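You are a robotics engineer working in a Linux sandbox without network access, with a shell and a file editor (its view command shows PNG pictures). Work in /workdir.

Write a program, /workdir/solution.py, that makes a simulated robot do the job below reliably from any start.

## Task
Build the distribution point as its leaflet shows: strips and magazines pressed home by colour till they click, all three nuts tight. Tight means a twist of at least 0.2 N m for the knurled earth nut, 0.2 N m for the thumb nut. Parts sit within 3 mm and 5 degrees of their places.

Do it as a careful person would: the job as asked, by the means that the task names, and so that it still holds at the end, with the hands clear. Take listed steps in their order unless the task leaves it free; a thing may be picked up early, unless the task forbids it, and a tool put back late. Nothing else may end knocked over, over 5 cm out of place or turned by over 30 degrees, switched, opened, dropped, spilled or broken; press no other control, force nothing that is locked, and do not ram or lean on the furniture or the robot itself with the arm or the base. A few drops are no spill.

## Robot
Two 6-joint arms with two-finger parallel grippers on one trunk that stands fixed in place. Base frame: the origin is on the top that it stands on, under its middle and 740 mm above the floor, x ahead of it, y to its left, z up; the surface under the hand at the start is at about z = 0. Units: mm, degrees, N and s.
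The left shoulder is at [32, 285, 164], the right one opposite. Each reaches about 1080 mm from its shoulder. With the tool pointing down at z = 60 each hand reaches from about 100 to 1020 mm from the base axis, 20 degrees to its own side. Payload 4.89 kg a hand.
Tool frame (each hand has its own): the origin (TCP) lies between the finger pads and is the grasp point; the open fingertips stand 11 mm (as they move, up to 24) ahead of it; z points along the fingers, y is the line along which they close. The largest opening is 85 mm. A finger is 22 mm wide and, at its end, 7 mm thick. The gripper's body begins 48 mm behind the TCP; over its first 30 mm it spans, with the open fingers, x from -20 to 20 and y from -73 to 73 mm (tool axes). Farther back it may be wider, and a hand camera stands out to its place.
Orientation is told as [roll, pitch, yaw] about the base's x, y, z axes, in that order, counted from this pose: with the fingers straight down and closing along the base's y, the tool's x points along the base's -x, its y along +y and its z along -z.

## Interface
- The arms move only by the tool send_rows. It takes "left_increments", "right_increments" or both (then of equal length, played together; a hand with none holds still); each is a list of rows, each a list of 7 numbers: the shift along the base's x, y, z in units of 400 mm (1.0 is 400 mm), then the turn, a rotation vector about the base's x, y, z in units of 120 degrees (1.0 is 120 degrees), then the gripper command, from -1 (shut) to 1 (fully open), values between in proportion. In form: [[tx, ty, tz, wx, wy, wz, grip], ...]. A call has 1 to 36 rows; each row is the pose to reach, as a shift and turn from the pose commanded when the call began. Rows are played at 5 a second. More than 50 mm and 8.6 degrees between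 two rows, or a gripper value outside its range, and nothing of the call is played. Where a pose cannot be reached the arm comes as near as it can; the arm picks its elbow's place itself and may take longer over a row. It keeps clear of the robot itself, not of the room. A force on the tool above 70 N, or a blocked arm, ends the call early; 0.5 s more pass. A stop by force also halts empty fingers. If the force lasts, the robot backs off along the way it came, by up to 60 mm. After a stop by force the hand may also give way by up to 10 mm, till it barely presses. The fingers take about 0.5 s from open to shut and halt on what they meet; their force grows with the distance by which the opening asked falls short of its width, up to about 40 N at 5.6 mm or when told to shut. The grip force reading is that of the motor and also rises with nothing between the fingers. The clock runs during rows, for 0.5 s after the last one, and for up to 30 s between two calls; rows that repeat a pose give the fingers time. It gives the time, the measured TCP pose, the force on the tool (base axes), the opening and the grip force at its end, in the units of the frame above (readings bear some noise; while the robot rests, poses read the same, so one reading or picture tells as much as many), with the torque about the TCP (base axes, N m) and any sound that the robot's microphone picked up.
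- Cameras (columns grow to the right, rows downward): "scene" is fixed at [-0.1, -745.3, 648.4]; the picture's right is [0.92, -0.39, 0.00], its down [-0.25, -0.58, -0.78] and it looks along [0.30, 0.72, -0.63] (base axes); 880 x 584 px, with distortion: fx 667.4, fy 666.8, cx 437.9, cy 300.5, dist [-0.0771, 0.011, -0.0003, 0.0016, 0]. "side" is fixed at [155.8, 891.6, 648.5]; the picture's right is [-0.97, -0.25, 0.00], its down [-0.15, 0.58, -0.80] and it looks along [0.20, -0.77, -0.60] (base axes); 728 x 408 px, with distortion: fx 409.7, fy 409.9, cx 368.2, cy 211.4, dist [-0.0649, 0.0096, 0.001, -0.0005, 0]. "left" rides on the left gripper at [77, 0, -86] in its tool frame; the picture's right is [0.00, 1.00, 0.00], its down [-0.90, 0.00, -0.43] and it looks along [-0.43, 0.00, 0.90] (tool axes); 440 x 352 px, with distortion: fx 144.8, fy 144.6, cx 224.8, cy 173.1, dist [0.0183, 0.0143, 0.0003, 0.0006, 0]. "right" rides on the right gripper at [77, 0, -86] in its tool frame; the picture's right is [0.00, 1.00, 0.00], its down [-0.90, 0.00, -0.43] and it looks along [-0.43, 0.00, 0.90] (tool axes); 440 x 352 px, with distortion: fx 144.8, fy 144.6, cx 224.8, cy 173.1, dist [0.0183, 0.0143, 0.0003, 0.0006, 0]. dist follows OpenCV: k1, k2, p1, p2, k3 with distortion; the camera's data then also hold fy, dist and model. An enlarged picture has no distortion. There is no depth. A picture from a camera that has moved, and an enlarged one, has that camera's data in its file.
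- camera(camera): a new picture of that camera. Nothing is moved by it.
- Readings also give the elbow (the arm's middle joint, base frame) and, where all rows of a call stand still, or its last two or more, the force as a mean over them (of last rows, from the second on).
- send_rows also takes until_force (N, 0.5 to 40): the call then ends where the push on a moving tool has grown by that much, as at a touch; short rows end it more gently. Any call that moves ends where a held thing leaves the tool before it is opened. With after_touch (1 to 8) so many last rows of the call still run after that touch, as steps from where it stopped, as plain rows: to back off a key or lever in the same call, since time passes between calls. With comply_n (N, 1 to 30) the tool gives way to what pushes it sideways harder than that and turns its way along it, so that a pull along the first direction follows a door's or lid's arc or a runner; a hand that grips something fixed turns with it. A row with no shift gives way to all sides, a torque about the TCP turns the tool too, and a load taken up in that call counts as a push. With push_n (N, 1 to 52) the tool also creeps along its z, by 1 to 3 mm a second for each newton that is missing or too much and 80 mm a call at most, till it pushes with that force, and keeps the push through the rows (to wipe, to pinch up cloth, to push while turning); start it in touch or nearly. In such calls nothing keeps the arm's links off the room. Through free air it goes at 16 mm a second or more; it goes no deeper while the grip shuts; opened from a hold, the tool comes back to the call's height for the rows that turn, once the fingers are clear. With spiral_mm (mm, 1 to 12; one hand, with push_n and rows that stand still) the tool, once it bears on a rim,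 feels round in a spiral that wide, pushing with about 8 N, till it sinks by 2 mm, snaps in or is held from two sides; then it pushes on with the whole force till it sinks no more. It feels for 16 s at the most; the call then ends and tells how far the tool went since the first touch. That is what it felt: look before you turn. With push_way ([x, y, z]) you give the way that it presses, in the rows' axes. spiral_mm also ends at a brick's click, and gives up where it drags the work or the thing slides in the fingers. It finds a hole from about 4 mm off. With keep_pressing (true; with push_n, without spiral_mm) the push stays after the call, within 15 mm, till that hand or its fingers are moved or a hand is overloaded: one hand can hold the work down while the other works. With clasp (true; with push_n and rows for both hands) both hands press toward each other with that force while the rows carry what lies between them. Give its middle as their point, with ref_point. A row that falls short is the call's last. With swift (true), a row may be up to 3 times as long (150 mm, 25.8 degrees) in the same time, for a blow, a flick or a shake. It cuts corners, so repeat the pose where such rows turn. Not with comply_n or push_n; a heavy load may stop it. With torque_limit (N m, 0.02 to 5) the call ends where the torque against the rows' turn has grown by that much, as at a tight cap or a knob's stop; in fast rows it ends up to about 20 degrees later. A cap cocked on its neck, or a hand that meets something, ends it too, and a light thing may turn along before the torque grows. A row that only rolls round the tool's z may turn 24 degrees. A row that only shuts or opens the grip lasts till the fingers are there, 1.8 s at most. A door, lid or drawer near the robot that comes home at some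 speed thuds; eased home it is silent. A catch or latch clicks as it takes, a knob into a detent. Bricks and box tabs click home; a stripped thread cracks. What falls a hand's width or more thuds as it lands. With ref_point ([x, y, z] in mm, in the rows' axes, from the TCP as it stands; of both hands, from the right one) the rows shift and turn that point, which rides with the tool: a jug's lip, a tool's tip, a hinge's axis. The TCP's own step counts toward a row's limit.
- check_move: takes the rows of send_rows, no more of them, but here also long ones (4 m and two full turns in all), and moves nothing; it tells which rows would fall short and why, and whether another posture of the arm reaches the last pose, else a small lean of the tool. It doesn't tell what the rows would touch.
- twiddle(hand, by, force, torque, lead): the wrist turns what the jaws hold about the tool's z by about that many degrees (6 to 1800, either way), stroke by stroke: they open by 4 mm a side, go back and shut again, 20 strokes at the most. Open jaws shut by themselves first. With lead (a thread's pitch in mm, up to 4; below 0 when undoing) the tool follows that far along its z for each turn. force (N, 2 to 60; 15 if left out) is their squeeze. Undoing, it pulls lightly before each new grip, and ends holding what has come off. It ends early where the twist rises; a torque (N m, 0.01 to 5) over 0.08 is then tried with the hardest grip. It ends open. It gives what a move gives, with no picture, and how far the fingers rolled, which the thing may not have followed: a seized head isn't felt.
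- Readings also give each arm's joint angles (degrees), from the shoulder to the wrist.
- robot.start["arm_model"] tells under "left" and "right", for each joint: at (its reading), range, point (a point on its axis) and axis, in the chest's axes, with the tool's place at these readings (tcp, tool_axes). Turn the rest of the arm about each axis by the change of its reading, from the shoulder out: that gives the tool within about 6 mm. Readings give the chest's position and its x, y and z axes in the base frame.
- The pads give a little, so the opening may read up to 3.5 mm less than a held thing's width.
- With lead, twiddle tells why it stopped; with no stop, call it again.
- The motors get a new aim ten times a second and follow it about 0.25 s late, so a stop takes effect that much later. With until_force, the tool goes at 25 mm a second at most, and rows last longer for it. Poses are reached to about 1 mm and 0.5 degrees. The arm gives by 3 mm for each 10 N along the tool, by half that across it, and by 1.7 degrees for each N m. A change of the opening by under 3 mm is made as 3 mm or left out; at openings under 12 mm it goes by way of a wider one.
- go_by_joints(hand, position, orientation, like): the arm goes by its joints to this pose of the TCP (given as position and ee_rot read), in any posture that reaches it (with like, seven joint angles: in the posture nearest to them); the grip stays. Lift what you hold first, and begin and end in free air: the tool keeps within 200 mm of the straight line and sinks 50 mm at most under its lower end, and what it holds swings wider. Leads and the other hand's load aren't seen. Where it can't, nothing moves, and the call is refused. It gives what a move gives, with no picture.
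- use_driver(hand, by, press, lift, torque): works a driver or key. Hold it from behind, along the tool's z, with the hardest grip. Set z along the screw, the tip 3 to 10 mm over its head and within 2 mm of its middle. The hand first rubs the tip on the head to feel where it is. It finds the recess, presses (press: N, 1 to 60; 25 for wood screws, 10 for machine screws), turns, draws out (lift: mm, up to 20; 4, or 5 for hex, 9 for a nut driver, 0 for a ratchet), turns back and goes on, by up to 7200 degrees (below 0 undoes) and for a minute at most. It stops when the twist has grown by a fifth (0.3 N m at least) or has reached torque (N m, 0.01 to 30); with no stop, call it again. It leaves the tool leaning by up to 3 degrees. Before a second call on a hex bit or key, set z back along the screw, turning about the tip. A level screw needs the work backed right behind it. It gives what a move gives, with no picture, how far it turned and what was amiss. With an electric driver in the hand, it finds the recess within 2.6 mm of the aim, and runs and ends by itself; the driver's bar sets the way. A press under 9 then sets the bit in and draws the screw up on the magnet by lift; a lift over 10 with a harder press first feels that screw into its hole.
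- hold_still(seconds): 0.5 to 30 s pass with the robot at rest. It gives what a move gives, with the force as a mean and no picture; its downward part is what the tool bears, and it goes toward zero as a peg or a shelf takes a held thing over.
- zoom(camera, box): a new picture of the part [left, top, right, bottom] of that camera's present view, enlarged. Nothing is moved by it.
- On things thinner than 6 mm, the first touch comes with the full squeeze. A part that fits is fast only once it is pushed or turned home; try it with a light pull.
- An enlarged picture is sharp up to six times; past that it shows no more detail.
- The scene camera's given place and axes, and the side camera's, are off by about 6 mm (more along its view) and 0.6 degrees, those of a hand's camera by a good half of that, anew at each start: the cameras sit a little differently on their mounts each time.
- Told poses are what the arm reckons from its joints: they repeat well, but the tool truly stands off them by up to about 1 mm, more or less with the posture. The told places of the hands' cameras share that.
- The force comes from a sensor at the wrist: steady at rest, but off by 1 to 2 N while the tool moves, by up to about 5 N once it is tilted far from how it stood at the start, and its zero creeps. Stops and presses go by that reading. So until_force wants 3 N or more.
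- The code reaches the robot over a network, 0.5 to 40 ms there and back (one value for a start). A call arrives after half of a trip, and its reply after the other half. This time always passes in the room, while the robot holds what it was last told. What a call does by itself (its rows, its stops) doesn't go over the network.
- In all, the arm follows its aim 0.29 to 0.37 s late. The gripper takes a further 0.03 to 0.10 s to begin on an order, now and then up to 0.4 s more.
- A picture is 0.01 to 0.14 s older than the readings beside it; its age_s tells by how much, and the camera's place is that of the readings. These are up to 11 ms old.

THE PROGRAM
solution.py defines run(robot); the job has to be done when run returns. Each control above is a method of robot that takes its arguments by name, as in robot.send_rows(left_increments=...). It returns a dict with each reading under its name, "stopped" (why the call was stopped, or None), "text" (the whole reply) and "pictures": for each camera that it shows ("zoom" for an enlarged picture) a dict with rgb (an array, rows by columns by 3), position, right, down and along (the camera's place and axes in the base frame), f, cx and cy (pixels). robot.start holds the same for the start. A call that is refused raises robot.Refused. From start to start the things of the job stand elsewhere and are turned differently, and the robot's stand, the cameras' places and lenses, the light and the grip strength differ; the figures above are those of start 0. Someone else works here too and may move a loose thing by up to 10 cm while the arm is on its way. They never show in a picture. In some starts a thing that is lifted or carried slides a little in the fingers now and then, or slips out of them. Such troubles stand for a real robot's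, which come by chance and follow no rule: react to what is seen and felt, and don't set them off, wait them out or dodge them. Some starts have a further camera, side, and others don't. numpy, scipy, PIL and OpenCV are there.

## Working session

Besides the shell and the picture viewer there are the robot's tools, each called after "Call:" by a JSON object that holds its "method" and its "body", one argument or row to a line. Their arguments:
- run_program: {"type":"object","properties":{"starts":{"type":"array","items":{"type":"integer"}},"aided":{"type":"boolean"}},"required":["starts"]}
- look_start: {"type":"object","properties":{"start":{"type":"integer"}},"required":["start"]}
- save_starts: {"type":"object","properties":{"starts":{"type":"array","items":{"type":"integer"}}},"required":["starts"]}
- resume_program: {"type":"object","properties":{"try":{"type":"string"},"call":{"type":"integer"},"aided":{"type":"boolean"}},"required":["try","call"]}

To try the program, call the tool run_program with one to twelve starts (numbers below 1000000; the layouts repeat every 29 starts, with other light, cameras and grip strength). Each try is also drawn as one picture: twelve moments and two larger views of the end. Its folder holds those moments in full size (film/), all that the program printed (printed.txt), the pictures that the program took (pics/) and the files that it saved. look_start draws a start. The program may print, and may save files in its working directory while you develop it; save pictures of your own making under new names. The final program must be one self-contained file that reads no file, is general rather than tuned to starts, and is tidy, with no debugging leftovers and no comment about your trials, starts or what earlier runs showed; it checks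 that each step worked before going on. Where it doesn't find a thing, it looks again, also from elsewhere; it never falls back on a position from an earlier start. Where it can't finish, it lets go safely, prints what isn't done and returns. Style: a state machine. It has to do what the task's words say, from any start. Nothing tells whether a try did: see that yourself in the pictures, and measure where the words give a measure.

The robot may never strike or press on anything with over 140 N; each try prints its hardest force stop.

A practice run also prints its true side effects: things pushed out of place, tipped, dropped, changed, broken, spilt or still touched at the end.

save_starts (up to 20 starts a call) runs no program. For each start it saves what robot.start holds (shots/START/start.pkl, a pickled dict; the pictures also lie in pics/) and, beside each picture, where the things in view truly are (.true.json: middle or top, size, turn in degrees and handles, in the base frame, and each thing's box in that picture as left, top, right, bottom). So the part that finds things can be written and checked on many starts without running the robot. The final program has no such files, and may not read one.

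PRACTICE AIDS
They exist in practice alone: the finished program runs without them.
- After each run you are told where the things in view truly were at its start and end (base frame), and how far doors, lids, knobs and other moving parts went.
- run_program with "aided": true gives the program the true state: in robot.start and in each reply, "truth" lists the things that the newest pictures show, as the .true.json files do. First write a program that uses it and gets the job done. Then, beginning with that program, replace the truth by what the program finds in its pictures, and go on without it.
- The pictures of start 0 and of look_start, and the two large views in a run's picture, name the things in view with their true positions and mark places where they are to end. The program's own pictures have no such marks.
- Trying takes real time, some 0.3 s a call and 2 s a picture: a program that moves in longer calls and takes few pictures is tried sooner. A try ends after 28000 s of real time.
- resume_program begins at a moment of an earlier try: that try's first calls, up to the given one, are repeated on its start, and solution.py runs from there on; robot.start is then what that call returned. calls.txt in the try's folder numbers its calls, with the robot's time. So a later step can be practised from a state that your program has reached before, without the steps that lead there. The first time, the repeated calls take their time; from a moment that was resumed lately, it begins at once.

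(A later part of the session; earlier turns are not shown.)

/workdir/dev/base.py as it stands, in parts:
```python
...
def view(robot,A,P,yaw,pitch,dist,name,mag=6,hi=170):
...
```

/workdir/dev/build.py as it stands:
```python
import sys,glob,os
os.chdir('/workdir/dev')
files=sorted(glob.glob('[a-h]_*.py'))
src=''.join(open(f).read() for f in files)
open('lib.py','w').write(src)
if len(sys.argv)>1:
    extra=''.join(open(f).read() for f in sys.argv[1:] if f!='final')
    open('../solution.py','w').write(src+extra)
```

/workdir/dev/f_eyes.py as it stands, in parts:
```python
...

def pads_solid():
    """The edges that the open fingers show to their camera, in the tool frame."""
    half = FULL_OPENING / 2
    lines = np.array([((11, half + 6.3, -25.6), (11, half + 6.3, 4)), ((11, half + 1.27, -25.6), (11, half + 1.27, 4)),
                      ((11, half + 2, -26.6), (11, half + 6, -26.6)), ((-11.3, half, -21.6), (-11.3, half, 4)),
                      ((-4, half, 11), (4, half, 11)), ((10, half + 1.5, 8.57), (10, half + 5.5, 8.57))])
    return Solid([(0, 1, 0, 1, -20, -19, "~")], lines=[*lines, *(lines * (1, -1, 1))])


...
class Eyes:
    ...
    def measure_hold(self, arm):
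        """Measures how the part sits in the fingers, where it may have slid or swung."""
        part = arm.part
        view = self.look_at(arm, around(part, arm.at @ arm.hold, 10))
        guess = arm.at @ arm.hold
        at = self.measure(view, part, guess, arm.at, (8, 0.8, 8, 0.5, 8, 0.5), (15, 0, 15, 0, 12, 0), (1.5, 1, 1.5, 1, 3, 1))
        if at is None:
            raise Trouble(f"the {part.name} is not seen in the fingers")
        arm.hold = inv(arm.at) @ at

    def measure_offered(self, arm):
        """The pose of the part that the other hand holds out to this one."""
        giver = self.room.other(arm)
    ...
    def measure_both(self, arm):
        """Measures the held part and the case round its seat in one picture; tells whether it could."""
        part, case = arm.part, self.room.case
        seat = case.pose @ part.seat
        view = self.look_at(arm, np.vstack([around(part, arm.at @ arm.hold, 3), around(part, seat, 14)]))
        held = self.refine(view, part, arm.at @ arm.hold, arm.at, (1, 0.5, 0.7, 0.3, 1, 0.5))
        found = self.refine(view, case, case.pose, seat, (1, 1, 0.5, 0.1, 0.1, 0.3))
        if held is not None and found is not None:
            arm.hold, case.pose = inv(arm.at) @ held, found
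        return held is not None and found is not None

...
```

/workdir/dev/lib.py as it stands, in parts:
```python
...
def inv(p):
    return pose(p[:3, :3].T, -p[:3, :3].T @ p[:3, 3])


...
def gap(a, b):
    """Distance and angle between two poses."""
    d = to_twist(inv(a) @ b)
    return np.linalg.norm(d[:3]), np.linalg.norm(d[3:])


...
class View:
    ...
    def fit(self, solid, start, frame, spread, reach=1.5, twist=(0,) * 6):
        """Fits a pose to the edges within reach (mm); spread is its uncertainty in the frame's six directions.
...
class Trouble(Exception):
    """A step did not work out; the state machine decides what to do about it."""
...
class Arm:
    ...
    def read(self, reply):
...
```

Call:
{"method": "run_program", "body": {
  "starts": [0,1,2,10]
}}

```text
start 0: the program crashed; ended at 119 s after 111 calls; force stops 0; side effects: none; picture: runs/018_start0/film.png
truly, at the start (base frame, mm): distribution case middle [280.0, 115.0, 49.0], turned -90.0 degrees; cable grommet middle [413.0, -28.0, 10.0], turned -111.0 degrees; cable grommet middle [428.0, -139.0, 10.0], turned -69.0 degrees; earth bar middle [351.0, -311.0, 6.0], turned -60.0 degrees; case cover middle [280.0, 391.0, 38.0], turned 147.0 degrees; terminal strip middle [329.0, -95.0, 16.0], turned -98.0 degrees; arrester magazine middle [201.0, -259.0, 14.0], turned 9.0 degrees; terminal strip middle [124.0, -95.0, 10.0], turned 31.0 degrees; arrester magazine middle [295.0, -198.0, 14.0], turned 12.0 degrees; terminal strip middle [254.0, -92.0, 16.0], turned -90.0 degrees; arrester magazine middle [250.0, -378.0, 11.0], turned 160.0 degrees; knurled earth nut middle [445.0, 23.0, 8.0], turned -93.0 degrees; thumb nut middle [445.0, 139.0, 8.0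], turned 150.0 degrees; thumb nut middle [420.0, 85.0, 8.0], turned -108.0 degrees; distribution point leaflet middle [588.0, 117.0, 133.0], turned -90.0 degrees
truly, at the end (base frame, mm): distribution case middle [280.0, 115.0, 49.0], turned -90.0 degrees; cable grommet middle [413.0, -28.0, 10.0], turned -111.0 degrees; cable grommet middle [428.0, -139.0, 10.0], turned -69.0 degrees; earth bar middle [220.0, 116.0, 28.0], turned -90.0 degrees; case cover middle [280.0, 391.0, 38.0], turned 147.0 degrees; terminal strip middle [329.0, -95.0, 16.0], turned -98.0 degrees; arrester magazine middle [201.0, -259.0, 14.0], turned 9.0 degrees; terminal strip middle [124.0, -95.0, 10.0], turned 31.0 degrees; arrester magazine middle [295.0, -198.0, 14.0], turned 12.0 degrees; terminal strip middle [254.0, -92.0, 16.0], turned -90.0 degrees; arrester magazine middle [250.0, -378.0, 11.0], turned 160.0 degrees; knurled earth nut middle [445.0, 23.0, 8.0], turned -93.0 degrees; thumb nut middle [445.0, 139.0, 8.0], turned 150.0 degrees; thumb nut middle [420.0, 85.0, 8.0], turned -108.0 degrees; distribution point leaflet middle [588.0, 117.0, 133.0], turned -90.0 degrees
truly, parts that move: white kit box lid flap turns from 90 (shut) to 0 (open) degrees: 0 at the start, 0 to 0 on the way, 0 at the end; white kit box right lid wing turns from 90 (shut) to 0 (open) degrees: 0 at the start, 0 to 0 on the way, 0 at the end
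Traceback (most recent call last):
  File "solution.py", line 1774, in run
    def run(robot): develop(robot,patience=2)
                    ~~~~~~~^^^^^^^^^^^^^^^^^^
  File "solution.py", line 1770, in develop
    job.run(); print('end t',log.t,'calls',log._n)
    ~~~~~~~^^
  File "solution.py", line 1382, in run
    state = state()
  File "solution.py", line 1759, in g
    try: r=f()
           ~^^
  File "solution.py", line 1456, in approach
    self.room.travel(arm, hover, part.width(nearest_axis(part.pose[2, :3])) + self.way.extra)
    ~~~~~~~~~~~~~~~~^^^^^^^^^^^^^^^^^^^^^^^^^^^^^^^^^^^^^^^^^^^^^^^^^^^^^^^^^^^^^^^^^^^^^^^^^
  File "solution.py", line 1042, in travel
    least = min(0.0, spare(arm.at), spare(goal)) - 1
                     ~~~~~^^^^^^^^
  File "solution.py", line 1040, in spare
    return self.spare(arm, tool, width, arm.part, arm.hold, other_balls)
           ~~~~~~~~~~^^^^^^^^^^^^^^^^^^^^^^^^^^^^^^^^^^^^^^^^^^^^^^^^^^^
  File "solution.py", line 982, in spare
    load = moved(part.hull, tool @ hold) if hold is not None else hand[:0]
                 ^^^^^^^^^
AttributeError: 'NoneType' object has no attribute 'hull'

start 1: the program crashed; ended at 121 s after 109 calls; force stops 0; side effects: none; picture: runs/018_start1/film.png
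truly, at the start (base frame, mm): distribution case middle [312.0, 66.0, 49.0], turned -96.0 degrees; cable grommet middle [496.0, -134.0, 10.0], turned -36.0 degrees; cable grommet middle [133.0, 36.0, 10.0], turned 124.0 degrees; earth bar middle [419.0, -240.0, 6.0], turned 23.0 degrees; case cover middle [283.0, 363.0, 38.0], turned -141.0 degrees; terminal strip middle [419.0, -138.0, 16.0], turned -78.0 degrees; arrester magazine middle [377.0, -294.0, 14.0], turned -5.0 degrees; terminal strip middle [155.0, -186.0, 10.0], turned 169.0 degrees; arrester magazine middle [227.0, -261.0, 14.0], turned 10.0 degrees; terminal strip middle [261.0, -141.0, 16.0], turned -98.0 degrees; arrester magazine middle [387.0, -437.0, 11.0], turned -150.0 degrees; knurled earth nut middle [474.0, -55.0, 8.0], turned 70.0 degrees; thumb nut middle [472.0, 213.0, 8.0], turned -125.0 degrees; thumb nut middle [470.0, 42.0, 8.0], turned -123.0 degrees; distribution point leaflet middle [631.0, 94.0, 133.0], turned -90.0 degrees
truly, at the end (base frame, mm): distribution case middle [312.0, 66.0, 49.0], turned -96.0 degrees; cable grommet middle [496.0, -134.0, 10.0], turned -36.0 degrees; cable grommet middle [133.0, 36.0, 10.0], turned 124.0 degrees; earth bar middle [253.0, 72.0, 28.0], turned 84.0 degrees; case cover middle [283.0, 363.0, 38.0], turned -141.0 degrees; terminal strip middle [353.0, -127.0, 16.0], turned -80.0 degrees; arrester magazine middle [377.0, -294.0, 14.0], turned -5.0 degrees; terminal strip middle [155.0, -186.0, 10.0], turned 169.0 degrees; arrester magazine middle [227.0, -261.0, 14.0], turned 10.0 degrees; terminal strip middle [261.0, -141.0, 16.0], turned -98.0 degrees; arrester magazine middle [387.0, -437.0, 11.0], turned -150.0 degrees; knurled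 earth nut middle [474.0, -55.0, 8.0], turned 70.0 degrees; thumb nut middle [472.0, 213.0, 8.0], turned -125.0 degrees; thumb nut middle [470.0, 42.0, 8.0], turned -123.0 degrees; distribution point leaflet middle [631.0, 94.0, 133.0], turned -90.0 degrees; scrap tray middle [385.0, 585.0, 13.0], turned -93.0 degrees
Traceback (most recent call last):
  File "solution.py", line 1774, in run
    def run(robot): develop(robot,patience=2)
                    ~~~~~~~^^^^^^^^^^^^^^^^^^
  File "solution.py", line 1770, in develop
    job.run(); print('end t',log.t,'calls',log._n)
    ~~~~~~~^^
  File "solution.py", line 1382, in run
    state = state()
  File "solution.py", line 1759, in g
    try: r=f()
           ~^^
  File "solution.py", line 1456, in approach
    self.room.travel(arm, hover, part.width(nearest_axis(part.pose[2, :3])) + self.way.extra)
    ~~~~~~~~~~~~~~~~^^^^^^^^^^^^^^^^^^^^^^^^^^^^^^^^^^^^^^^^^^^^^^^^^^^^^^^^^^^^^^^^^^^^^^^^^
  File "solution.py", line 1042, in travel
    least = min(0.0, spare(arm.at), spare(goal)) - 1
                     ~~~~~^^^^^^^^
  File "solution.py", line 1040, in spare
    return self.spare(arm, tool, width, arm.part, arm.hold, other_balls)
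           ~~~~~~~~~~^^^^^^^^^^^^^^^^^^^^^^^^^^^^^^^^^^^^^^^^^^^^^^^^^^^
  File "solution.py", line 982, in spare
    load = moved(part.hull, tool @ hold) if hold is not None else hand[:0]
                 ^^^^^^^^^
AttributeError: 'NoneType' object has no attribute 'hull'

start 2: the program crashed; ended at 119 s after 100 calls; force stops 0; side effects: none; picture: runs/018_start2/film.png
truly, at the start (base frame, mm): distribution case middle [304.0, 94.0, 49.0], turned -103.0 degrees; cable grommet middle [487.0, -21.0, 10.0], turned 75.0 degrees; cable grommet middle [568.0, -286.0, 10.0], turned 8.0 degrees; earth bar middle [431.0, -392.0, 6.0], turned -28.0 degrees; case cover middle [306.0, 380.0, 38.0], turned 23.0 degrees; terminal strip middle [401.0, -182.0, 16.0], turned -101.0 degrees; arrester magazine middle [328.0, -290.0, 14.0], turned 2.0 degrees; terminal strip middle [229.0, -119.0, 10.0], turned 93.0 degrees; arrester magazine middle [198.0, -212.0, 14.0], turned -3.0 degrees; terminal strip middle [315.0, -185.0, 16.0], turned -101.0 degrees; arrester magazine middle [300.0, -388.0, 11.0], turned -12.0 degrees; knurled earth nut middle [339.0, -73.0, 8.0], turned -101.0 degrees; thumb nut middle [489.0, 167.0, 8.0], turned -28.0 degrees; thumb nut middle [490.0, 48.0, 8.0], turned -179.0 degrees; distribution point leaflet middle [626.0, 65.0, 133.0], turned -90.0 degrees
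truly, at the end (base frame, mm): distribution case middle [304.0, 94.0, 49.0], turned -103.0 degrees; cable grommet middle [487.0, -21.0, 10.0], turned 75.0 degrees; cable grommet middle [568.0, -286.0, 10.0], turned 8.0 degrees; earth bar middle [246.0, 107.0, 28.0], turned 77.0 degrees; case cover middle [306.0, 380.0, 38.0], turned 23.0 degrees; terminal strip middle [401.0, -182.0, 16.0], turned -101.0 degrees; arrester magazine middle [328.0, -290.0, 14.0], turned 2.0 degrees; terminal strip middle [229.0, -119.0, 10.0], turned 93.0 degrees; arrester magazine middle [198.0, -212.0, 14.0], turned -3.0 degrees; terminal strip middle [315.0, -185.0, 16.0], turned -101.0 degrees; arrester magazine middle [300.0, -388.0, 11.0], turned -12.0 degrees; knurled earth nut middle [339.0, -73.0, 8.0], turned -101.0 degrees; thumb nut middle [489.0, 167.0, 8.0], turned -28.0 degrees; thumb nut middle [490.0, 48.0, 8.0], turned -179.0 degrees; distribution point leaflet middle [626.0, 65.0, 133.0], turned -90.0 degrees; scrap tray middle [385.0, 585.0, 13.0], turned -93.0 degrees
truly, parts that move: white kit box lid flap turns from 90 (shut) to 0 (open) degrees: 0 at the start, 0 to 0 on the way, 0 at the end; white kit box right lid wing turns from 90 (shut) to 0 (open) degrees: 0 at the start, 0 to 0 on the way, 0 at the end
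Traceback (most recent call last):
  File "solution.py", line 1774, in run
    def run(robot): develop(robot,patience=2)
                    ~~~~~~~^^^^^^^^^^^^^^^^^^
  File "solution.py", line 1770, in develop
    job.run(); print('end t',log.t,'calls',log._n)
    ~~~~~~~^^
  File "solution.py", line 1382, in run
    state = state()
  File "solution.py", line 1759, in g
    try: r=f()
           ~^^
  File "solution.py", line 1456, in approach
    self.room.travel(arm, hover, part.width(nearest_axis(part.pose[2, :3])) + self.way.extra)
    ~~~~~~~~~~~~~~~~^^^^^^^^^^^^^^^^^^^^^^^^^^^^^^^^^^^^^^^^^^^^^^^^^^^^^^^^^^^^^^^^^^^^^^^^^
  File "solution.py", line 1042, in travel
    least = min(0.0, spare(arm.at), spare(goal)) - 1
                     ~~~~~^^^^^^^^
  File "solution.py", line 1040, in spare
    return self.spare(arm, tool, width, arm.part, arm.hold, other_balls)
           ~~~~~~~~~~^^^^^^^^^^^^^^^^^^^^^^^^^^^^^^^^^^^^^^^^^^^^^^^^^^^
  File "solution.py", line 982, in spare
    load = moved(part.hull, tool @ hold) if hold is not None else hand[:0]
                 ^^^^^^^^^
AttributeError: 'NoneType' object has no attribute 'hull'

start 10: the program crashed; ended at 113 s after 97 calls; force stops 0; side effects: none; picture: runs/018_start10/film.png
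truly, at the start (base frame, mm): distribution case middle [216.0, 117.0, 49.0], turned 160.0 degrees; cable grommet middle [379.0, -51.0, 10.0], turned 155.0 degrees; cable grommet middle [432.0, -176.0, 10.0], turned 151.0 degrees; earth bar middle [412.0, -128.0, 6.0], turned -165.0 degrees; case cover middle [323.0, 402.0, 38.0], turned -127.0 degrees; terminal strip middle [329.0, -91.0, 16.0], turned -83.0 degrees; arrester magazine middle [279.0, -232.0, 14.0], turned 0.0 degrees; terminal strip middle [144.0, -118.0, 16.0], turned -112.0 degrees; arrester magazine middle [262.0, -187.0, 14.0], turned 4.0 degrees; terminal strip middle [275.0, -89.0, 16.0], turned -93.0 degrees; arrester magazine middle [244.0, -353.0, 11.0], turned -47.0 degrees; knurled earth nut middle [409.0, 68.0, 8.0], turned 14.0 degrees; thumb nut middle [444.0, 201.0, 8.0], turned 68.0 degrees; thumb nut middle [407.0, -5.0, 8.0], turned -170.0 degrees; distribution point leaflet middle [576.0, 115.0, 133.0], turned -90.0 degrees
truly, at the end (base frame, mm): distribution case middle [216.0, 117.0, 49.0], turned 160.0 degrees; cable grommet middle [379.0, -51.0, 10.0], turned 155.0 degrees; cable grommet middle [432.0, -176.0, 10.0], turned 151.0 degrees; earth bar middle [238.0, 173.0, 28.0], turned 161.0 degrees; case cover middle [323.0, 402.0, 38.0], turned -127.0 degrees; terminal strip middle [329.0, -91.0, 16.0], turned -83.0 degrees; arrester magazine middle [279.0, -232.0, 14.0], turned 0.0 degrees; terminal strip middle [144.0, -118.0, 16.0], turned -112.0 degrees; arrester magazine middle [262.0, -187.0, 14.0], turned 4.0 degrees; terminal strip middle [275.0, -89.0, 16.0], turned -93.0 degrees; arrester magazine middle [244.0, -353.0, 11.0], turned -47.0 degrees; knurled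 earth nut middle [409.0, 68.0, 8.0], turned 14.0 degrees; thumb nut middle [444.0, 201.0, 8.0], turned 68.0 degrees; thumb nut middle [407.0, -5.0, 8.0], turned -170.0 degrees; distribution point leaflet middle [576.0, 115.0, 133.0], turned -90.0 degrees; coil cover middle [249.0, 875.0, 38.0], turned -90.0 degrees
Traceback (most recent call last):
  File "solution.py", line 1774, in run
    def run(robot): develop(robot,patience=2)
                    ~~~~~~~^^^^^^^^^^^^^^^^^^
  File "solution.py", line 1770, in develop
    job.run(); print('end t',log.t,'calls',log._n)
    ~~~~~~~^^
  File "solution.py", line 1382, in run
    state = state()
  File "solution.py", line 1759, in g
    try: r=f()
           ~^^
  File "solution.py", line 1456, in approach
    self.room.travel(arm, hover, part.width(nearest_axis(part.pose[2, :3])) + self.way.extra)
    ~~~~~~~~~~~~~~~~^^^^^^^^^^^^^^^^^^^^^^^^^^^^^^^^^^^^^^^^^^^^^^^^^^^^^^^^^^^^^^^^^^^^^^^^^
  File "solution.py", line 1042, in travel
    least = min(0.0, spare(arm.at), spare(goal)) - 1
                     ~~~~~^^^^^^^^
  File "solution.py", line 1040, in spare
    return self.spare(arm, tool, width, arm.part, arm.hold, other_balls)
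           ~~~~~~~~~~^^^^^^^^^^^^^^^^^^^^^^^^^^^^^^^^^^^^^^^^^^^^^^^^^^^
  File "solution.py", line 982, in spare
    load = moved(part.hull, tool @ hold) if hold is not None else hand[:0]
                 ^^^^^^^^^
AttributeError: 'NoneType' object has no attribute 'hull'
```

```bash
cd /workdir/dev; python3 sl.py 018_start0 | cut -c1-600; for s in 1 2 10; do python3 sl.py 018_start$s/ | grep -E "FOUND|sink|height|TROUBLE|calibrate|hold|both|seated" | cut -c1-700; done
```

```text
STATE begin earth bar right t=0 call=0 way=None
STATE find earth bar right t=4 call=2 way=None
see 7_1 visit pads q=0.99 like=0.00 d=[-0.3 -3.0 2.9 0 -0.2 -0.1] at=[321.0 -101.0 476.4] yaw=-179.9 up=[0 0 -1] px=3.1 cpu=0.1
see 9_2 scan case~ q=0.63 like=0.88 d=[2.2 2.1 0 0 0 0.7] at=[599.7 1.7 0] yaw=0.7 up=[0 0 1] px=1.3 cpu=0.4
see 9_3 scan case~ q=0.62 like=0.88 d=[-7.7 9.9 0.1 0 0 0.3] at=[589.8 9.5 0.1] yaw=90.3 up=[0 0 1] px=1.3 cpu=0.4
see 9_4 scan case~ q=0.61 like=0.88 d=[2.2 1.9 0 0 0 0.6] at=[599.7 1.6 0] yaw=-179.4 up=[0 0 1] px=1.3 cpu=0.4
see 9_5 scan case~ q=0.64 like=0.89 d=[-7.7 13.8 0 0.1 0 0.5] at=[589.8 13.4 0] yaw=-89.5 up=[0 0 1] px=1.3 cpu=0.4
see 9_6 scan cover~ q=0.64 like=0.90 d=[10.6 2.6 0 0 0 0.9] at=[608.1 2.2 0] yaw=0.9 up=[0 0 1] px=1.3 cpu=0.2
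see 10_7 scan case~ q=0.72 like=0.84 d=[3.4 1.9 0.5 -0.1 -0.1 0] at=[280.6 115.6 0.5] yaw=90 up=[0 0 1] px=1.2 cpu=0.4
see 10_8 scan case~ q=0.84 like=0.85 d=[3.4 1.9 0.5 0 -0.1 0] at=[280.6 115.6 0.5] yaw=-90 up=[0 0 1] px=1.2 cpu=0.4
see 10_9 scan case~ q=0.58 like=0.74 d=[-2.5 -14.2 -0.2 0 0 0] at=[296.7 109.7 -0.2] yaw=0 up=[0 0 1] px=1.2 cpu=0.4
see 10_10 scan cover~ q=0.62 like=0.82 d=[8.9 0.5 -0.4 0 0 -0.1] at=[282.0 121.0 -0.4] yaw=89.9 up=[0 0 1] px=1.2 cpu=0.2
see 12_11 scan orange strip~ q=0.72 like=0.93 d=[1.6 -5.3 0.2 0 0 1.4] at=[115.9 -80.7 10.2] yaw=31.4 up=[0 1.0 0] px=1.6 cpu=0.1
see 13_12 scan orange magazine~ q=0.70 like=0.81 d=[1.8 1.8 -0.1 0 0 -3.1] at=[296.3 -198.1 -0.1] yaw=11.9 up=[0 0 1] px=1.6 cpu=0.1
see 16_13 scan green magazine~ q=0.76 like=0.73 d=[0.9 2.7 0.1 0.1 0 2.2] at=[245.7 -390.8 11.1] yaw=159.7 up=[0 1.0 -0] px=1.7 cpu=0.1
see 16_14 scan green magazine~ q=0.56 like=0.56 d=[1.8 -7.0 -0.1 0 0 2.3] at=[258.5 -354.8 10.9] yaw=159.8 up=[0 -1.0 -0] px=1.7 cpu=0.1
see 17_15 scan green strip~ q=0.87 like=0.87 d=[1.4 0.8 0.1 0.1 0 0.1] at=[254.2 -91.4 0.1] yaw=90.1 up=[0 0 1] px=1.7 cpu=0.2
see 20_16 scan blue magazine~ q=0.68 like=0.79 d=[1.9 0.7 0.1 0.2 0 1.2] at=[201.8 -259.4 0.1] yaw=8.7 up=[0 0 1] px=1.7 cpu=0.1
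see 21_17 scan earth bar~ q=0.85 like=0.80 d=[-3.6 -0.4 0.1 0 0 0.5] at=[352.1 -310.8 0.1] yaw=120.5 up=[0 0 1] px=1.5 cpu=0.1
see 22_18 scan second grommet~ q=0.88 like=0.95 d=[-1.5 -1.4 -0.2 -0.1 0 -1.2] at=[429.3 -138.7 -0.2] yaw=111.3 up=[0 0 1] px=1.5 cpu=0.1
see 22_19 scan second thumb nut~ q=0.61 like=0.70 d=[3.9 -1.3 -0.1 0 0 4.6] at=[427.3 -133.8 -0.1] yaw=117.1 up=[0 0 1] px=1.5 cpu=0.0
see 23_20 scan second grommet~ q=0.87 like=0.94 d=[1.3 -1.2 -0.1 -0.1 0 0.6] at=[414.1 -27.1 -0.1] yaw=68.1 up=[0 0 1] px=1.5 cpu=0.1
see 24_21 scan earth nut~ q=0.79 like=0.94 d=[0.8 -0.5 0 0 0 -0.2] at=[445.8 24.1 -0] yaw=-0.2 up=[0 0 1] px=1.4 cpu=0.0
see 27_22 scan second thumb nut~ q=0.83 like=0.94 d=[0.8 -0.1 -0.2 0 0 11.9] at=[445.8 139.6 -0.2] yaw=11.9 up=[0 0 1] px=1.4 cpu=0.0
see 28_23 scan second thumb nut~ q=0.78 like=0.95 d=[0.8 0.8 0 0 0 3.2] at=[420.8 85.5 -0] yaw=3.2 up=[0 0 1] px=1.5 cpu=0.0
see 33_24 scan case~ q=0.60 like=0.86 d=[-5.4 -0.9 0 0 0 0] at=[463.4 -792.0 -0] yaw=90 up=[0 0 1] px=1.1 cpu=0.4
see 33_25 scan case~ q=0.58 like=0.80 d=[6.6 -13.0 0 -0.1 0 0] at=[475.5 -780 0] yaw=-180 up=[0 0 1] px=1.1 cpu=0.4
see 33_26 scan case~ q=0.61 like=0.85 d=[-5.4 -1.1 0 0 0 0] at=[463.6 -792.0 -0] yaw=-90 up=[0 0 1] px=1.1 cpu=0.4
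see 33_27 scan case~ q=0.56 like=0.79 d=[6.6 -13.0 0 -0.1 0 0] at=[475.5 -780 0] yaw=0 up=[0 0 1] px=1.1 cpu=0.4
see 33_28 scan cover~ q=0.62 like=0.89 d=[-3.5 -2.0 0.1 0 0 0.1] at=[464.5 -790.2 0.1] yaw=90.1 up=[0 0 1] px=1.1 cpu=0.2
see 36_29 scan orange strip~ q=0.67 like=0.76 d=[-0.6 -5.1 0.1 0.1 0 1.4] at=[116.3 -80.5 10.1] yaw=31.4 up=[0 1.0 -0] px=1.6 cpu=0.1
see 36_30 scan orange magazine~ q=0.56 like=0.50 d=[5.0 -5.7 -0.2 0.1 0 1.4] at=[137.1 -103.8 10.8] yaw=31.4 up=[0 -1.0 0] px=1.6 cpu=0.1
see 37_31 scan orange magazine~ q=0.74 like=0.80 d=[-1.0 -0.3 0 -0.1 0 -2.9] at=[296.6 -197.2 0] yaw=12.1 up=[0 0 1] px=1.6 cpu=0.1
see 40_32 scan green magazine~ q=0.78 like=0.74 d=[0.1 3.6 0.3 0 0 2.2] at=[246.1 -390.7 11.2] yaw=159.7 up=[0 1.0 -0] px=1.7 cpu=0.1
see 43_33 scan blue magazine~ q=0.73 like=0.76 d=[2.1 0.2 0.1 0.1 0 1.2] at=[202.0 -258.6 0.1] yaw=8.7 up=[0 0 1] px=1.7 cpu=0.1
see 44_34 scan blue strip~ q=0.64 like=0.75 d=[10 4.1 0.1 0 0 7] at=[328.6 -103.4 0.1] yaw=82.0 up=[0 0 1] px=1.6 cpu=0.1
see 45_35 scan earth nut~ q=0.85 like=0.93 d=[1.1 -1.0 0.1 0 0 -13.5] at=[446.1 24.9 0.1] yaw=-13.5 up=[0 0 1] px=1.5 cpu=0.0
see 46_36 scan second thumb nut~ q=0.80 like=0.91 d=[1.8 3.2 -0.1 0 0 11.2] at=[421.8 86.6 -0.1] yaw=11.2 up=[0 0 1] px=1.5 cpu=0.0
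see 51_37 visit pads q=1.00 like=0.00 d=[2.8 2.3 5.6 0 -0.2 -0.1] at=[325.8 153.0 474.9] yaw=-179.8 up=[0 0 -1] px=3.1 cpu=0.1
see 53_38 scan cover~ q=0.86 like=0.78 d=[0.4 0.2 -0.3 0 0 -2.7] at=[279.6 390 -0.3] yaw=147.3 up=[0 0 1] px=0.9 cpu=0.2
see 54_39 scan orange strip~ q=0.81 like=0.92 d=[1.1 -6.1 -0.1 0.1 0 1.3] at=[115.8 -81.3 9.9] yaw=31.3 up=[0 1.0 -0] px=1.6 cpu=0.1
see 55_40 scan orange magazine~ q=0.80 like=0.80 d=[0.7 -8.7 -0.1 0 0 -2.9] at=[295.5 -198.1 -0.1] yaw=12.1 up=[0 0 1] px=1.6 cpu=0.1
see 58_41 scan blue magazine~ q=0.75 like=0.80 d=[0.5 -6.4 -0.2 0 0 1.2] at=[201.3 -258.7 -0.2] yaw=8.7 up=[0 0 1] px=1.7 cpu=0.1
see 59_42 scan blue strip~ q=0.85 like=0.80 d=[-0.4 -1.3 -0.1 -0.1 0 -0.5] at=[328.8 -95.5 -0.1] yaw=82.0 up=[0 0 1] px=1.6 cpu=0.1
see 75_43 scan orange magazine~ q=0.64 like=0.63 d=[5.6 8.0 -0.2 0 0 -3] at=[315.8 -193.2 -0.2] yaw=12.0 up=[0 0 1] px=1.6 cpu=0.1
see 77_44 scan green magazine~ q=0.93 like=0.97 d=[0 3.1 0.5 0 0 2.3] at=[246.4 -391.1 11.4] yaw=159.8 up=[0 1.0 -0] px=1.7 cpu=0.1
FOUND case [280.5 115.5 48.7] 0.84; earth bar [352.1 -310.8 6.1] 0.85; earth nut [446.1 24.9 7.7] 0.85; first grommet [429.3 -138.7 9.4] 0.88; second grommet [414.1 -27.1 9.5] 0.87; green strip [254.2 -91.4 15.8] 0.87; orange strip [124.0 -94.7 9.9] 0.81; blue strip [328.8 -95.5 15.6] 0.85; green magazine [251.3 -377.7 11.4] 0.93; orange magazine [295.5 -198.1 14.1] 0.80; blue magazine [201.3 -258.7 14.1] 0.75; cover [279.6 390.1 36.8] 0.86; first thumb nut [445.8 139.6 7.4] 0.83; second thumb nut [421.8 86.6 7.5] 0.80 MISSING []
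STATE approach earth bar right t=78 call=82 way=None
see 85_45 lying earth bar q=0.84 like=0.83 d=[1.0 1.0 -0.1 -0.1 0 -0.1] at=[350.8 -310.4 -0] yaw=120.3 up=[0 0 1] px=3.1 cpu=0.4
STATE grip earth bar right t=83 call=85 way=(0,0,0,0,16)
see 88_46 lying earth bar q=0.86 like=0.86 d=[-0.2 -0.1 0.8 -0.1 0 0.1] at=[351.0 -310.5 0.8] yaw=120.5 up=[0 0 1] px=4.0 cpu=0.2
see 92_47 hold earth bar q=0.81 like=0.84 d=[0.5 0 -0.3 -0.1 -0.1 0.1] at=[350.4 -310.8 71.2] yaw=119.9 up=[0 0 1] px=3.3 cpu=0.6
STATE carry earth bar right t=93 call=92 way=(0,0,0,0,16) hold=[0.5 0 -0.3 -0.1 -0.1 0.1]
see 95_48 lying case q=0.84 like=0.78 d=[0 -0.2 0.2 0.1 0 -0.1] at=[280.4 115.6 0.7] yaw=-90 up=[0 0 1] px=0.8 cpu=0.8
see 96_49 hold earth bar q=0.80 like=0.84 d=[-0.1 0.1 0.7 0 -0.5 0] at=[220.8 115.9 119.3] yaw=90.2 up=[0 0 1] px=3.3 cpu=0.9
STATE line_up earth bar right t=98 call=96 way=(0,0,0,0,16) hold=[0.4 0.1 0.4 -0.1 -0.6 0.1]
see 99_50 hold earth bar q=0.80 like=0.85 d=[0.5 -0.4 -1.4 -0.7 0.9 -0.1] at=[220.7 114.4 61.2] yaw=90.3 up=[0 0 1] px=3.4 cpu=0.8
see 100_51 both earth bar q=0.74 like=0.00 d=[-0.1 0.1 0.3 0.2 0.1 -0.1] at=[220.7 114.5 60.9] yaw=90.5 up=[0 0 1] px=3.4 cpu=0.0
see 100_52 both case q=0.91 like=0.00 d=[0.1 -0.2 0.5 0 0 0] at=[280.2 115.5 1.2] yaw=-90 up=[0 0 1] px=2.4 cpu=0.1
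see 102_53 hold earth bar q=0.81 like=0.86 d=[0 0.1 -0.7 0.4 0.8 0.1] at=[220.3 115.3 61] yaw=89.9 up=[0 0 1] px=3.4 cpu=0.8
see 103_54 both earth bar q=0.76 like=0.00 d=[0.2 0 0.4 0.1 -1.1 -0] at=[220.4 115.5 60.6] yaw=89.9 up=[0 0 1] px=3.3 cpu=0.0
see 103_55 both case q=0.89 like=0.00 d=[0.1 0 0.2 0 0 0] at=[280.1 115.4 1.3] yaw=-90 up=[0 0 1] px=2.4 cpu=0.1
STATE press earth bar right t=107 call=104 way=(0,0,0,0,16) hold=[0.9 -0.2 -1.0 -0.2 0.2 -0.1]
sink 6.0 -> height 0.09 side [-0.1 0.2]
sink 10 -> height -0.31 side [0 0.4]
height -0.31
STATE release earth bar right t=112 call=106 way=(0,0,0,0,16) hold=[0.9 -0.2 -1.0 -0.2 0.2 -0.1]
STATE check earth bar right t=118 call=109 way=(0,0,0,0,16)
see 110_56 lying case q=0.82 like=0.75 d=[0 0.1 -0.3 -0.1 0.1 0] at=[280.2 115.5 1] yaw=-89.9 up=[0 0 1] px=0.8 cpu=0.8
see 111_57 seated earth bar q=0.80 like=0.82 d=[-0.7 -0.3 0.9 0.4 -0.5 -0.2] at=[219.9 116.0 23.9] yaw=-90.2 up=[0 0 1] px=3.1 cpu=0.3
STATE approach earth nut right t=118 call=111 way=NoneTraceback (most recent call last):
  File "/workdir/dev/sl.py", line 3, in <module>
    f=glob.glob(f'/workdir/runs/{sys.argv[1]}*/log.txt')[0]
      ~~~~~~~~~~~~~~~~~~~~~~~~~~~~~~~~~~~~~~~~~~~~~~~~~~^^^
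IndexError: list index out of range
Traceback (most recent call last):
  File "/workdir/dev/sl.py", line 3, in <module>
    f=glob.glob(f'/workdir/runs/{sys.argv[1]}*/log.txt')[0]
      ~~~~~~~~~~~~~~~~~~~~~~~~~~~~~~~~~~~~~~~~~~~~~~~~~~^^^
IndexError: list index out of range
Traceback (most recent call last):
  File "/workdir/dev/sl.py", line 3, in <module>
    f=glob.glob(f'/workdir/runs/{sys.argv[1]}*/log.txt')[0]
      ~~~~~~~~~~~~~~~~~~~~~~~~~~~~~~~~~~~~~~~~~~~~~~~~~~^^^
IndexError: list index out of range
```

```bash
cd /workdir/dev; python3 - <<'E'
s=open('e_room.py').read()
s=s.replace("if hold is not None else hand[:0]","if part and hold is not None else hand[:0]")
open('e_room.py','w').write(s)
s=open('f_eyes.py').read()
s=s.replace("""            raise Trouble(f"the {part.name} is not seen in the fingers")
        arm.hold = inv(arm.at) @ at
""","""            raise Trouble(f"the {part.name} is not seen in the fingers")
        if np.less(gap(guess, at), (2.0, 2.5)).all():
            at = view.fit(part.solid, guess, arm.at, UNMOVED)[0]
        arm.hold = inv(arm.at) @ at
""")
s=s.replace("arm.at, (1, 0.5, 0.7, 0.3, 1, 0.5))","arm.at, UNMOVED)")
s=s.replace("\n\ndef pads_solid","UNMOVED = (0.5, 0.3, 0.15, 0.15, 0.3, 0.3)      # how well a hold is known while the part has not slid\n\n\ndef pads_solid",1)
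open('f_eyes.py','w').write(s)
s=open('sl.py').read()
s=s.replace("{sys.argv[1]}*/log.txt","{sys.argv[1]}/log.txt")
open('sl.py','w').write(s)
E
sed -n 1,12p f_eyes.py; for s in 1 2 10; do python3 sl.py 018_start$s | grep -E "FOUND|sink|TROUBLE|pads|seated" | cut -c1-700; done; echo 'def run(robot): develop(robot,patience=3)' > x_run.py; python3 build.py x_dev.py x_run.py
```

```text
# -------------------------------------------------------------------------------------------------- eyes

OVERVIEW = (89, 0, 361, 218)    # of a hand camera's picture: what lies under and ahead of the camera
FINGERS = (135, 150, 315, 294)
CONFIRMED = 0.55                # the score that a close look has to reach
UNMOVED = (0.5, 0.3, 0.15, 0.15, 0.3, 0.3)      # how well a hold is known while the part has not slid


def pads_solid():
    """The edges that the open fingers show to their camera, in the tool frame."""
see 7_1 visit pads q=0.99 like=0.00 d=[1.3 0.9 -1.9 0.4 0 -0.2] at=[321.6 -98.8 481.9] yaw=-179.9 up=[0 0 -1] px=3.3 cpu=0.1
see 47_42 visit pads q=1.00 like=0.00 d=[2.3 1.8 -0.4 0.1 0 0.2] at=[323.4 151.8 480.3] yaw=179.9 up=[0 0 -1] px=3.2 cpu=0.1
FOUND case [314.2 65.9 48.8] 0.86; earth bar [421.1 -240.2 6.1] 0.87; earth nut [476.9 -55.1 7.6] 0.81; first grommet [498.1 -134.6 9.5] 0.91; second grommet [134.8 36.1 9.6] 0.90; green strip [262.9 -140.9 15.7] 0.82; orange strip [157.2 -186.4 10.1] 0.76; blue strip [421.4 -138.5 15.7] 0.87; green magazine [388.2 -435.8 11] 0.82; orange magazine [227.7 -260.2 14.5] 0.84; blue magazine [378.9 -292.8 14.2] 0.82; cover [284.5 363.4 37.3] 0.85; first thumb nut [474.2 213.6 7.6] 0.89; second thumb nut [472.2 41.7 7.6] 0.86 MISSING []
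sink 6.0 -> height -1.43 side [0.2 0.1]
sink 10 -> height -1.43 side [0.2 0.1]
see 109_75 seated earth bar q=0.85 like=0.82 d=[-0.6 0.3 -1.1 0 1.1 -0] at=[253.7 72.8 22.1] yaw=-95.9 up=[0 0 1] px=3.1 cpu=0.2
see 7_1 visit pads q=0.98 like=0.00 d=[3.0 -1.6 0.7 0.2 0 -0] at=[320.5 -97.4 479.1] yaw=-179.9 up=[0 0 -1] px=3.2 cpu=0.1
see 45_40 visit pads q=1.00 like=0.00 d=[-2.4 -2.8 -0.8 0.3 -0.2 -0.6] at=[318.8 147.4 478.3] yaw=-179.3 up=[0 0 -1] px=3.2 cpu=0.1
FOUND case [306.1 94.6 48.9] 0.89; earth bar [434.5 -391.0 6.1] 0.83; earth nut [342.3 -71.2 7.4] 0.85; first grommet [490.5 -19.6 9.5] 0.93; second grommet [571.7 -285.4 9.5] 0.93; green strip [317.7 -184.5 15.8] 0.82; orange strip [231.6 -118.3 9.9] 0.93; blue strip [404.7 -180.7 15.8] 0.88; green magazine [302.7 -387.6 11.4] 0.88; orange magazine [200.7 -211.3 14.3] 0.75; blue magazine [330.6 -289.0 14.3] 0.82; cover [307.9 379.9 37.4] 0.88; first thumb nut [492.0 168.7 7.6] 0.88; second thumb nut [492.8 49.2 7.5] 0.89 MISSING []
sink 6.0 -> height -1.06 side [-0.3 0.3]
sink 10 -> height -1.16 side [-0.2 0.3]
see 100_61 seated earth bar q=0.87 like=0.82 d=[-0.5 0.2 0.3 -0.9 -0.3 -0.1] at=[247.0 108.6 23.6] yaw=-102.9 up=[0 0 1] px=3.1 cpu=0.3
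see 7_1 visit pads q=1.00 like=0.00 d=[1.1 3.2 -3.2 0.6 0 0.3] at=[323.4 -99.1 484.1] yaw=179.7 up=[0 0 -1] px=3.3 cpu=0.1
see 45_44 visit pads q=1.00 like=0.00 d=[-1.0 2.8 7.6 0.2 0 -0.1] at=[328.1 148.3 473.6] yaw=-179.7 up=[0 0 -1] px=3.0 cpu=0.1
FOUND case [217.6 116.1 48.3] 0.88; earth bar [413.0 -128.7 6.1] 0.88; earth nut [410 67.7 7.6] 0.82; first grommet [380.7 -51.1 9.5] 0.91; second grommet [432.8 -176.2 9.6] 0.86; green strip [276.3 -89.3 15.7] 0.80; orange strip [145.0 -118.1 15.7] 0.82; blue strip [330.1 -89.8 15.7] 0.85; green magazine [244.8 -354.0 11] 0.82; orange magazine [263.7 -186.5 14.1] 0.81; blue magazine [280.7 -231.6 14.1] 0.74; cover [324.8 400.9 37.1] 0.85; first thumb nut [445.2 200.5 7.6] 0.87; second thumb nut [408.4 -5.6 7.7] 0.85 MISSING []
sink 6.0 -> height 0.41 side [-0.5 -0]
sink 10 -> height 09 side [0.1 -0]
see 97_61 seated earth bar q=0.88 like=0.82 d=[-0.2 -0.7 1.9 0.9 -0.8 0.2] at=[237.2 172.3 24.4] yaw=160.5 up=[0 0 1] px=3.1 cpu=0.2
```

Call:
{"method": "run_program", "body": {
  "starts": [0,1,2,10]
}}

```text
start 0: the program ran to its end; ended at 907 s after 586 calls; force stops 0; side effects: none; picture: runs/019_start0/film.png
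truly, at the start (base frame, mm): distribution case middle [280.0, 115.0, 49.0], turned -90.0 degrees; cable grommet middle [413.0, -28.0, 10.0], turned -111.0 degrees; cable grommet middle [428.0, -139.0, 10.0], turned -69.0 degrees; earth bar middle [351.0, -311.0, 6.0], turned -60.0 degrees; case cover middle [280.0, 391.0, 38.0], turned 147.0 degrees; terminal strip middle [329.0, -95.0, 16.0], turned -98.0 degrees; arrester magazine middle [201.0, -259.0, 14.0], turned 9.0 degrees; terminal strip middle [124.0, -95.0, 10.0], turned 31.0 degrees; arrester magazine middle [295.0, -198.0, 14.0], turned 12.0 degrees; terminal strip middle [254.0, -92.0, 16.0], turned -90.0 degrees; arrester magazine middle [250.0, -378.0, 11.0], turned 160.0 degrees; knurled earth nut middle [445.0, 23.0, 8.0], turned -93.0 degrees; thumb nut middle [445.0, 139.0, 8.0], turned 150.0 degrees; thumb nut middle [420.0, 85.0, 8.0], turned -108.0 degrees; distribution point leaflet middle [588.0, 117.0, 133.0], turned -90.0 degrees
truly, at the end (base frame, mm): distribution case middle [278.0, 114.0, 49.0], turned -89.0 degrees; cable grommet middle [185.0, 178.0, 22.0], turned 91.0 degrees; cable grommet middle [187.0, 48.0, 22.0], turned -90.0 degrees; earth bar middle [218.0, 114.0, 28.0], turned -89.0 degrees; case cover middle [278.0, 115.0, 70.0], turned 91.0 degrees; terminal strip middle [342.0, 115.0, 38.0], turned -89.0 degrees; arrester magazine middle [342.0, 115.0, 57.0], turned 91.0 degrees; terminal strip middle [304.0, 114.0, 38.0], turned 91.0 degrees; arrester magazine middle [304.0, 114.0, 57.0], turned 91.0 degrees; terminal strip middle [266.0, 114.0, 38.0], turned 90.0 degrees; arrester magazine middle [266.0, 114.0, 57.0], turned 90.0 degrees; knurled earth nut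 middle [218.0, 113.0, 42.0], turned 3.0 degrees; thumb nut middle [317.0, -56.0, 8.0], turned 136.0 degrees; thumb nut middle [420.0, 85.0, 8.0], turned -108.0 degrees
truly, parts that move: white kit box lid flap turns from 90 (shut) to 0 (open) degrees: 0 at the start, 0 to 0 on the way, 0 at the end; white kit box right lid wing turns from 90 (shut) to 0 (open) degrees: 0 at the start, 0 to 0 on the way, 0 at the end; white kit box back wall turns from 90 (shut) to 0 (open) degrees: -0 at the start, -0 to -0 on the way, -0 at the end
[t=367 call=198 carry] second grommet: no free way was found for the left arm
[t=435 call=252 line_up] green strip: it could not be lined up
[t=674 call=412 carry] orange magazine: the right arm did not get through: stopped in row 8 (right hand): the held thing left the tool; the commanded pose is now the measured one
[t=835 call=520 carry] first thumb nut: the first thumb nut is not seen in the fingers
[t=860 call=551 line_up] first thumb nut: it could not be lined up
[t=882 call=575 line_up] first thumb nut: it could not be lined up
not done: first thumb nut, second thumb nut
end t 906.5 calls 586

start 1: the program ran to its end; ended at 358 s after 173 calls; force stops 0; side effects: none; picture: runs/019_start1/film.png
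truly, at the start (base frame, mm): distribution case middle [312.0, 66.0, 49.0], turned -96.0 degrees; cable grommet middle [496.0, -134.0, 10.0], turned -36.0 degrees; cable grommet middle [133.0, 36.0, 10.0], turned 124.0 degrees; earth bar middle [419.0, -240.0, 6.0], turned 23.0 degrees; case cover middle [283.0, 363.0, 38.0], turned -141.0 degrees; terminal strip middle [419.0, -138.0, 16.0], turned -78.0 degrees; arrester magazine middle [377.0, -294.0, 14.0], turned -5.0 degrees; terminal strip middle [155.0, -186.0, 10.0], turned 169.0 degrees; arrester magazine middle [227.0, -261.0, 14.0], turned 10.0 degrees; terminal strip middle [261.0, -141.0, 16.0], turned -98.0 degrees; arrester magazine middle [387.0, -437.0, 11.0], turned -150.0 degrees; knurled earth nut middle [474.0, -55.0, 8.0], turned 70.0 degrees; thumb nut middle [472.0, 213.0, 8.0], turned -125.0 degrees; thumb nut middle [470.0, 42.0, 8.0], turned -123.0 degrees; distribution point leaflet middle [631.0, 94.0, 133.0], turned -90.0 degrees
truly, at the end (base frame, mm): distribution case middle [310.0, 66.0, 49.0], turned -96.0 degrees; cable grommet middle [496.0, -134.0, 10.0], turned -36.0 degrees; cable grommet middle [133.0, 36.0, 10.0], turned 124.0 degrees; earth bar middle [251.0, 71.0, 28.0], turned 84.0 degrees; case cover middle [283.0, 363.0, 38.0], turned -141.0 degrees; terminal strip middle [419.0, -138.0, 16.0], turned -78.0 degrees; arrester magazine middle [377.0, -294.0, 14.0], turned -5.0 degrees; terminal strip middle [155.0, -186.0, 10.0], turned 169.0 degrees; arrester magazine middle [227.0, -261.0, 14.0], turned 10.0 degrees; terminal strip middle [261.0, -141.0, 16.0], turned -98.0 degrees; arrester magazine middle [387.0, -437.0, 11.0], turned -150.0 degrees; knurled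 earth nut middle [251.0, 72.0, 42.0], turned 162.0 degrees; thumb nut middle [472.0, 213.0, 8.0], turned -125.0 degrees; thumb nut middle [470.0, 42.0, 8.0], turned -123.0 degrees; scrap tray middle [385.0, 585.0, 13.0], turned -93.0 degrees
[t=276 call=133 tighten] earth nut: the right arm did not get through: it fell short
[t=282 call=138 check] earth nut: it sits 1.1 mm and 6.5 degrees off its seat
[t=321 call=155 check] earth nut: it sits 2.4 mm and 4.6 degrees off its seat
[t=352 call=170 check] earth nut: it sits 4.6 mm and 1.0 degrees off its seat
not done: earth nut, first grommet, second grommet, green strip, orange strip, blue strip, green magazine, orange magazine, blue magazine, cover, first thumb nut, second thumb nut
end t 357.5 calls 173

start 2: the program ran to its end; ended at 273 s after 204 calls; force stops 0; side effects: none; picture: runs/019_start2/film.png
truly, at the start (base frame, mm): distribution case middle [304.0, 94.0, 49.0], turned -103.0 degrees; cable grommet middle [487.0, -21.0, 10.0], turned 75.0 degrees; cable grommet middle [568.0, -286.0, 10.0], turned 8.0 degrees; earth bar middle [431.0, -392.0, 6.0], turned -28.0 degrees; case cover middle [306.0, 380.0, 38.0], turned 23.0 degrees; terminal strip middle [401.0, -182.0, 16.0], turned -101.0 degrees; arrester magazine middle [328.0, -290.0, 14.0], turned 2.0 degrees; terminal strip middle [229.0, -119.0, 10.0], turned 93.0 degrees; arrester magazine middle [198.0, -212.0, 14.0], turned -3.0 degrees; terminal strip middle [315.0, -185.0, 16.0], turned -101.0 degrees; arrester magazine middle [300.0, -388.0, 11.0], turned -12.0 degrees; knurled earth nut middle [339.0, -73.0, 8.0], turned -101.0 degrees; thumb nut middle [489.0, 167.0, 8.0], turned -28.0 degrees; thumb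 nut middle [490.0, 48.0, 8.0], turned -179.0 degrees; distribution point leaflet middle [626.0, 65.0, 133.0], turned -90.0 degrees
truly, at the end (base frame, mm): distribution case middle [303.0, 93.0, 49.0], turned -103.0 degrees; cable grommet middle [487.0, -21.0, 10.0], turned 75.0 degrees; cable grommet middle [568.0, -286.0, 10.0], turned 8.0 degrees; earth bar middle [245.0, 107.0, 28.0], turned 77.0 degrees; case cover middle [306.0, 380.0, 38.0], turned 23.0 degrees; terminal strip middle [401.0, -182.0, 16.0], turned -101.0 degrees; arrester magazine middle [328.0, -290.0, 14.0], turned 2.0 degrees; terminal strip middle [229.0, -119.0, 10.0], turned 93.0 degrees; arrester magazine middle [198.0, -212.0, 14.0], turned -3.0 degrees; terminal strip middle [315.0, -185.0, 16.0], turned -101.0 degrees; arrester magazine middle [300.0, -388.0, 11.0], turned -12.0 degrees; knurled earth nut middle [245.0, 107.0, 46.0], turned -87.0 degrees; thumb nut middle [489.0, 167.0, 8.0], turned -28.0 degrees; thumb nut middle [490.0, 48.0, 8.0], turned -179.0 degrees; scrap tray middle [385.0, 585.0, 13.0], turned -93.0 degrees
truly, parts that move: white kit box lid flap turns from 90 (shut) to 0 (open) degrees: 0 at the start, 0 to 0 on the way, 0 at the end; white kit box right lid wing turns from 90 (shut) to 0 (open) degrees: 0 at the start, 0 to 0 on the way, 0 at the end
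[t=183 call=165 line_up] earth nut: it could not be lined up
[t=256 call=195 tighten] earth nut: the left arm did not get through: it fell short
[t=262 call=200 check] earth nut: it sits 9.1 mm and 0.5 degrees off its seat
not done: earth nut, first grommet, second grommet, green strip, orange strip, blue strip, green magazine, orange magazine, blue magazine, cover, first thumb nut, second thumb nut
end t 272.5 calls 204

start 10: the program ran to its end; ended at 246 s after 171 calls; force stops 0; side effects: none; picture: runs/019_start10/film.png
truly, at the start (base frame, mm): distribution case middle [216.0, 117.0, 49.0], turned 160.0 degrees; cable grommet middle [379.0, -51.0, 10.0], turned 155.0 degrees; cable grommet middle [432.0, -176.0, 10.0], turned 151.0 degrees; earth bar middle [412.0, -128.0, 6.0], turned -165.0 degrees; case cover middle [323.0, 402.0, 38.0], turned -127.0 degrees; terminal strip middle [329.0, -91.0, 16.0], turned -83.0 degrees; arrester magazine middle [279.0, -232.0, 14.0], turned 0.0 degrees; terminal strip middle [144.0, -118.0, 16.0], turned -112.0 degrees; arrester magazine middle [262.0, -187.0, 14.0], turned 4.0 degrees; terminal strip middle [275.0, -89.0, 16.0], turned -93.0 degrees; arrester magazine middle [244.0, -353.0, 11.0], turned -47.0 degrees; knurled earth nut middle [409.0, 68.0, 8.0], turned 14.0 degrees; thumb nut middle [444.0, 201.0, 8.0], turned 68.0 degrees; thumb nut middle [407.0, -5.0, 8.0], turned -170.0 degrees; distribution point leaflet middle [576.0, 115.0, 133.0], turned -90.0 degrees
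truly, at the end (base frame, mm): distribution case middle [214.0, 115.0, 49.0], turned 160.0 degrees; cable grommet middle [379.0, -51.0, 10.0], turned 155.0 degrees; cable grommet middle [432.0, -176.0, 10.0], turned 151.0 degrees; earth bar middle [234.0, 171.0, 28.0], turned 160.0 degrees; case cover middle [323.0, 402.0, 38.0], turned -127.0 degrees; terminal strip middle [329.0, -91.0, 16.0], turned -83.0 degrees; arrester magazine middle [279.0, -232.0, 14.0], turned 0.0 degrees; terminal strip middle [144.0, -118.0, 16.0], turned -112.0 degrees; arrester magazine middle [262.0, -187.0, 14.0], turned 4.0 degrees; terminal strip middle [275.0, -89.0, 16.0], turned -93.0 degrees; arrester magazine middle [244.0, -353.0, 11.0], turned -47.0 degrees; knurled earth nut middle [234.0, 171.0, 46.0], turned 146.0 degrees; thumb nut middle [444.0, 201.0, 8.0], turned 68.0 degrees; thumb nut middle [407.0, -5.0, 8.0], turned -170.0 degrees; coil cover middle [249.0, 875.0, 38.0], turned -90.0 degrees
[t=132 call=122 line_up] earth nut: it could not be lined up
[t=150 call=142 line_up] earth nut: it could not be lined up
[t=233 call=163 tighten] earth nut: the right arm did not get through: it fell short
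[t=238 call=168 check] earth nut: it sits 7.5 mm and 1.4 degrees off its seat
not done: earth nut, first grommet, second grommet, green strip, orange strip, blue strip, green magazine, orange magazine, blue magazine, cover, first thumb nut, second thumb nut
end t 245.7 calls 171
```

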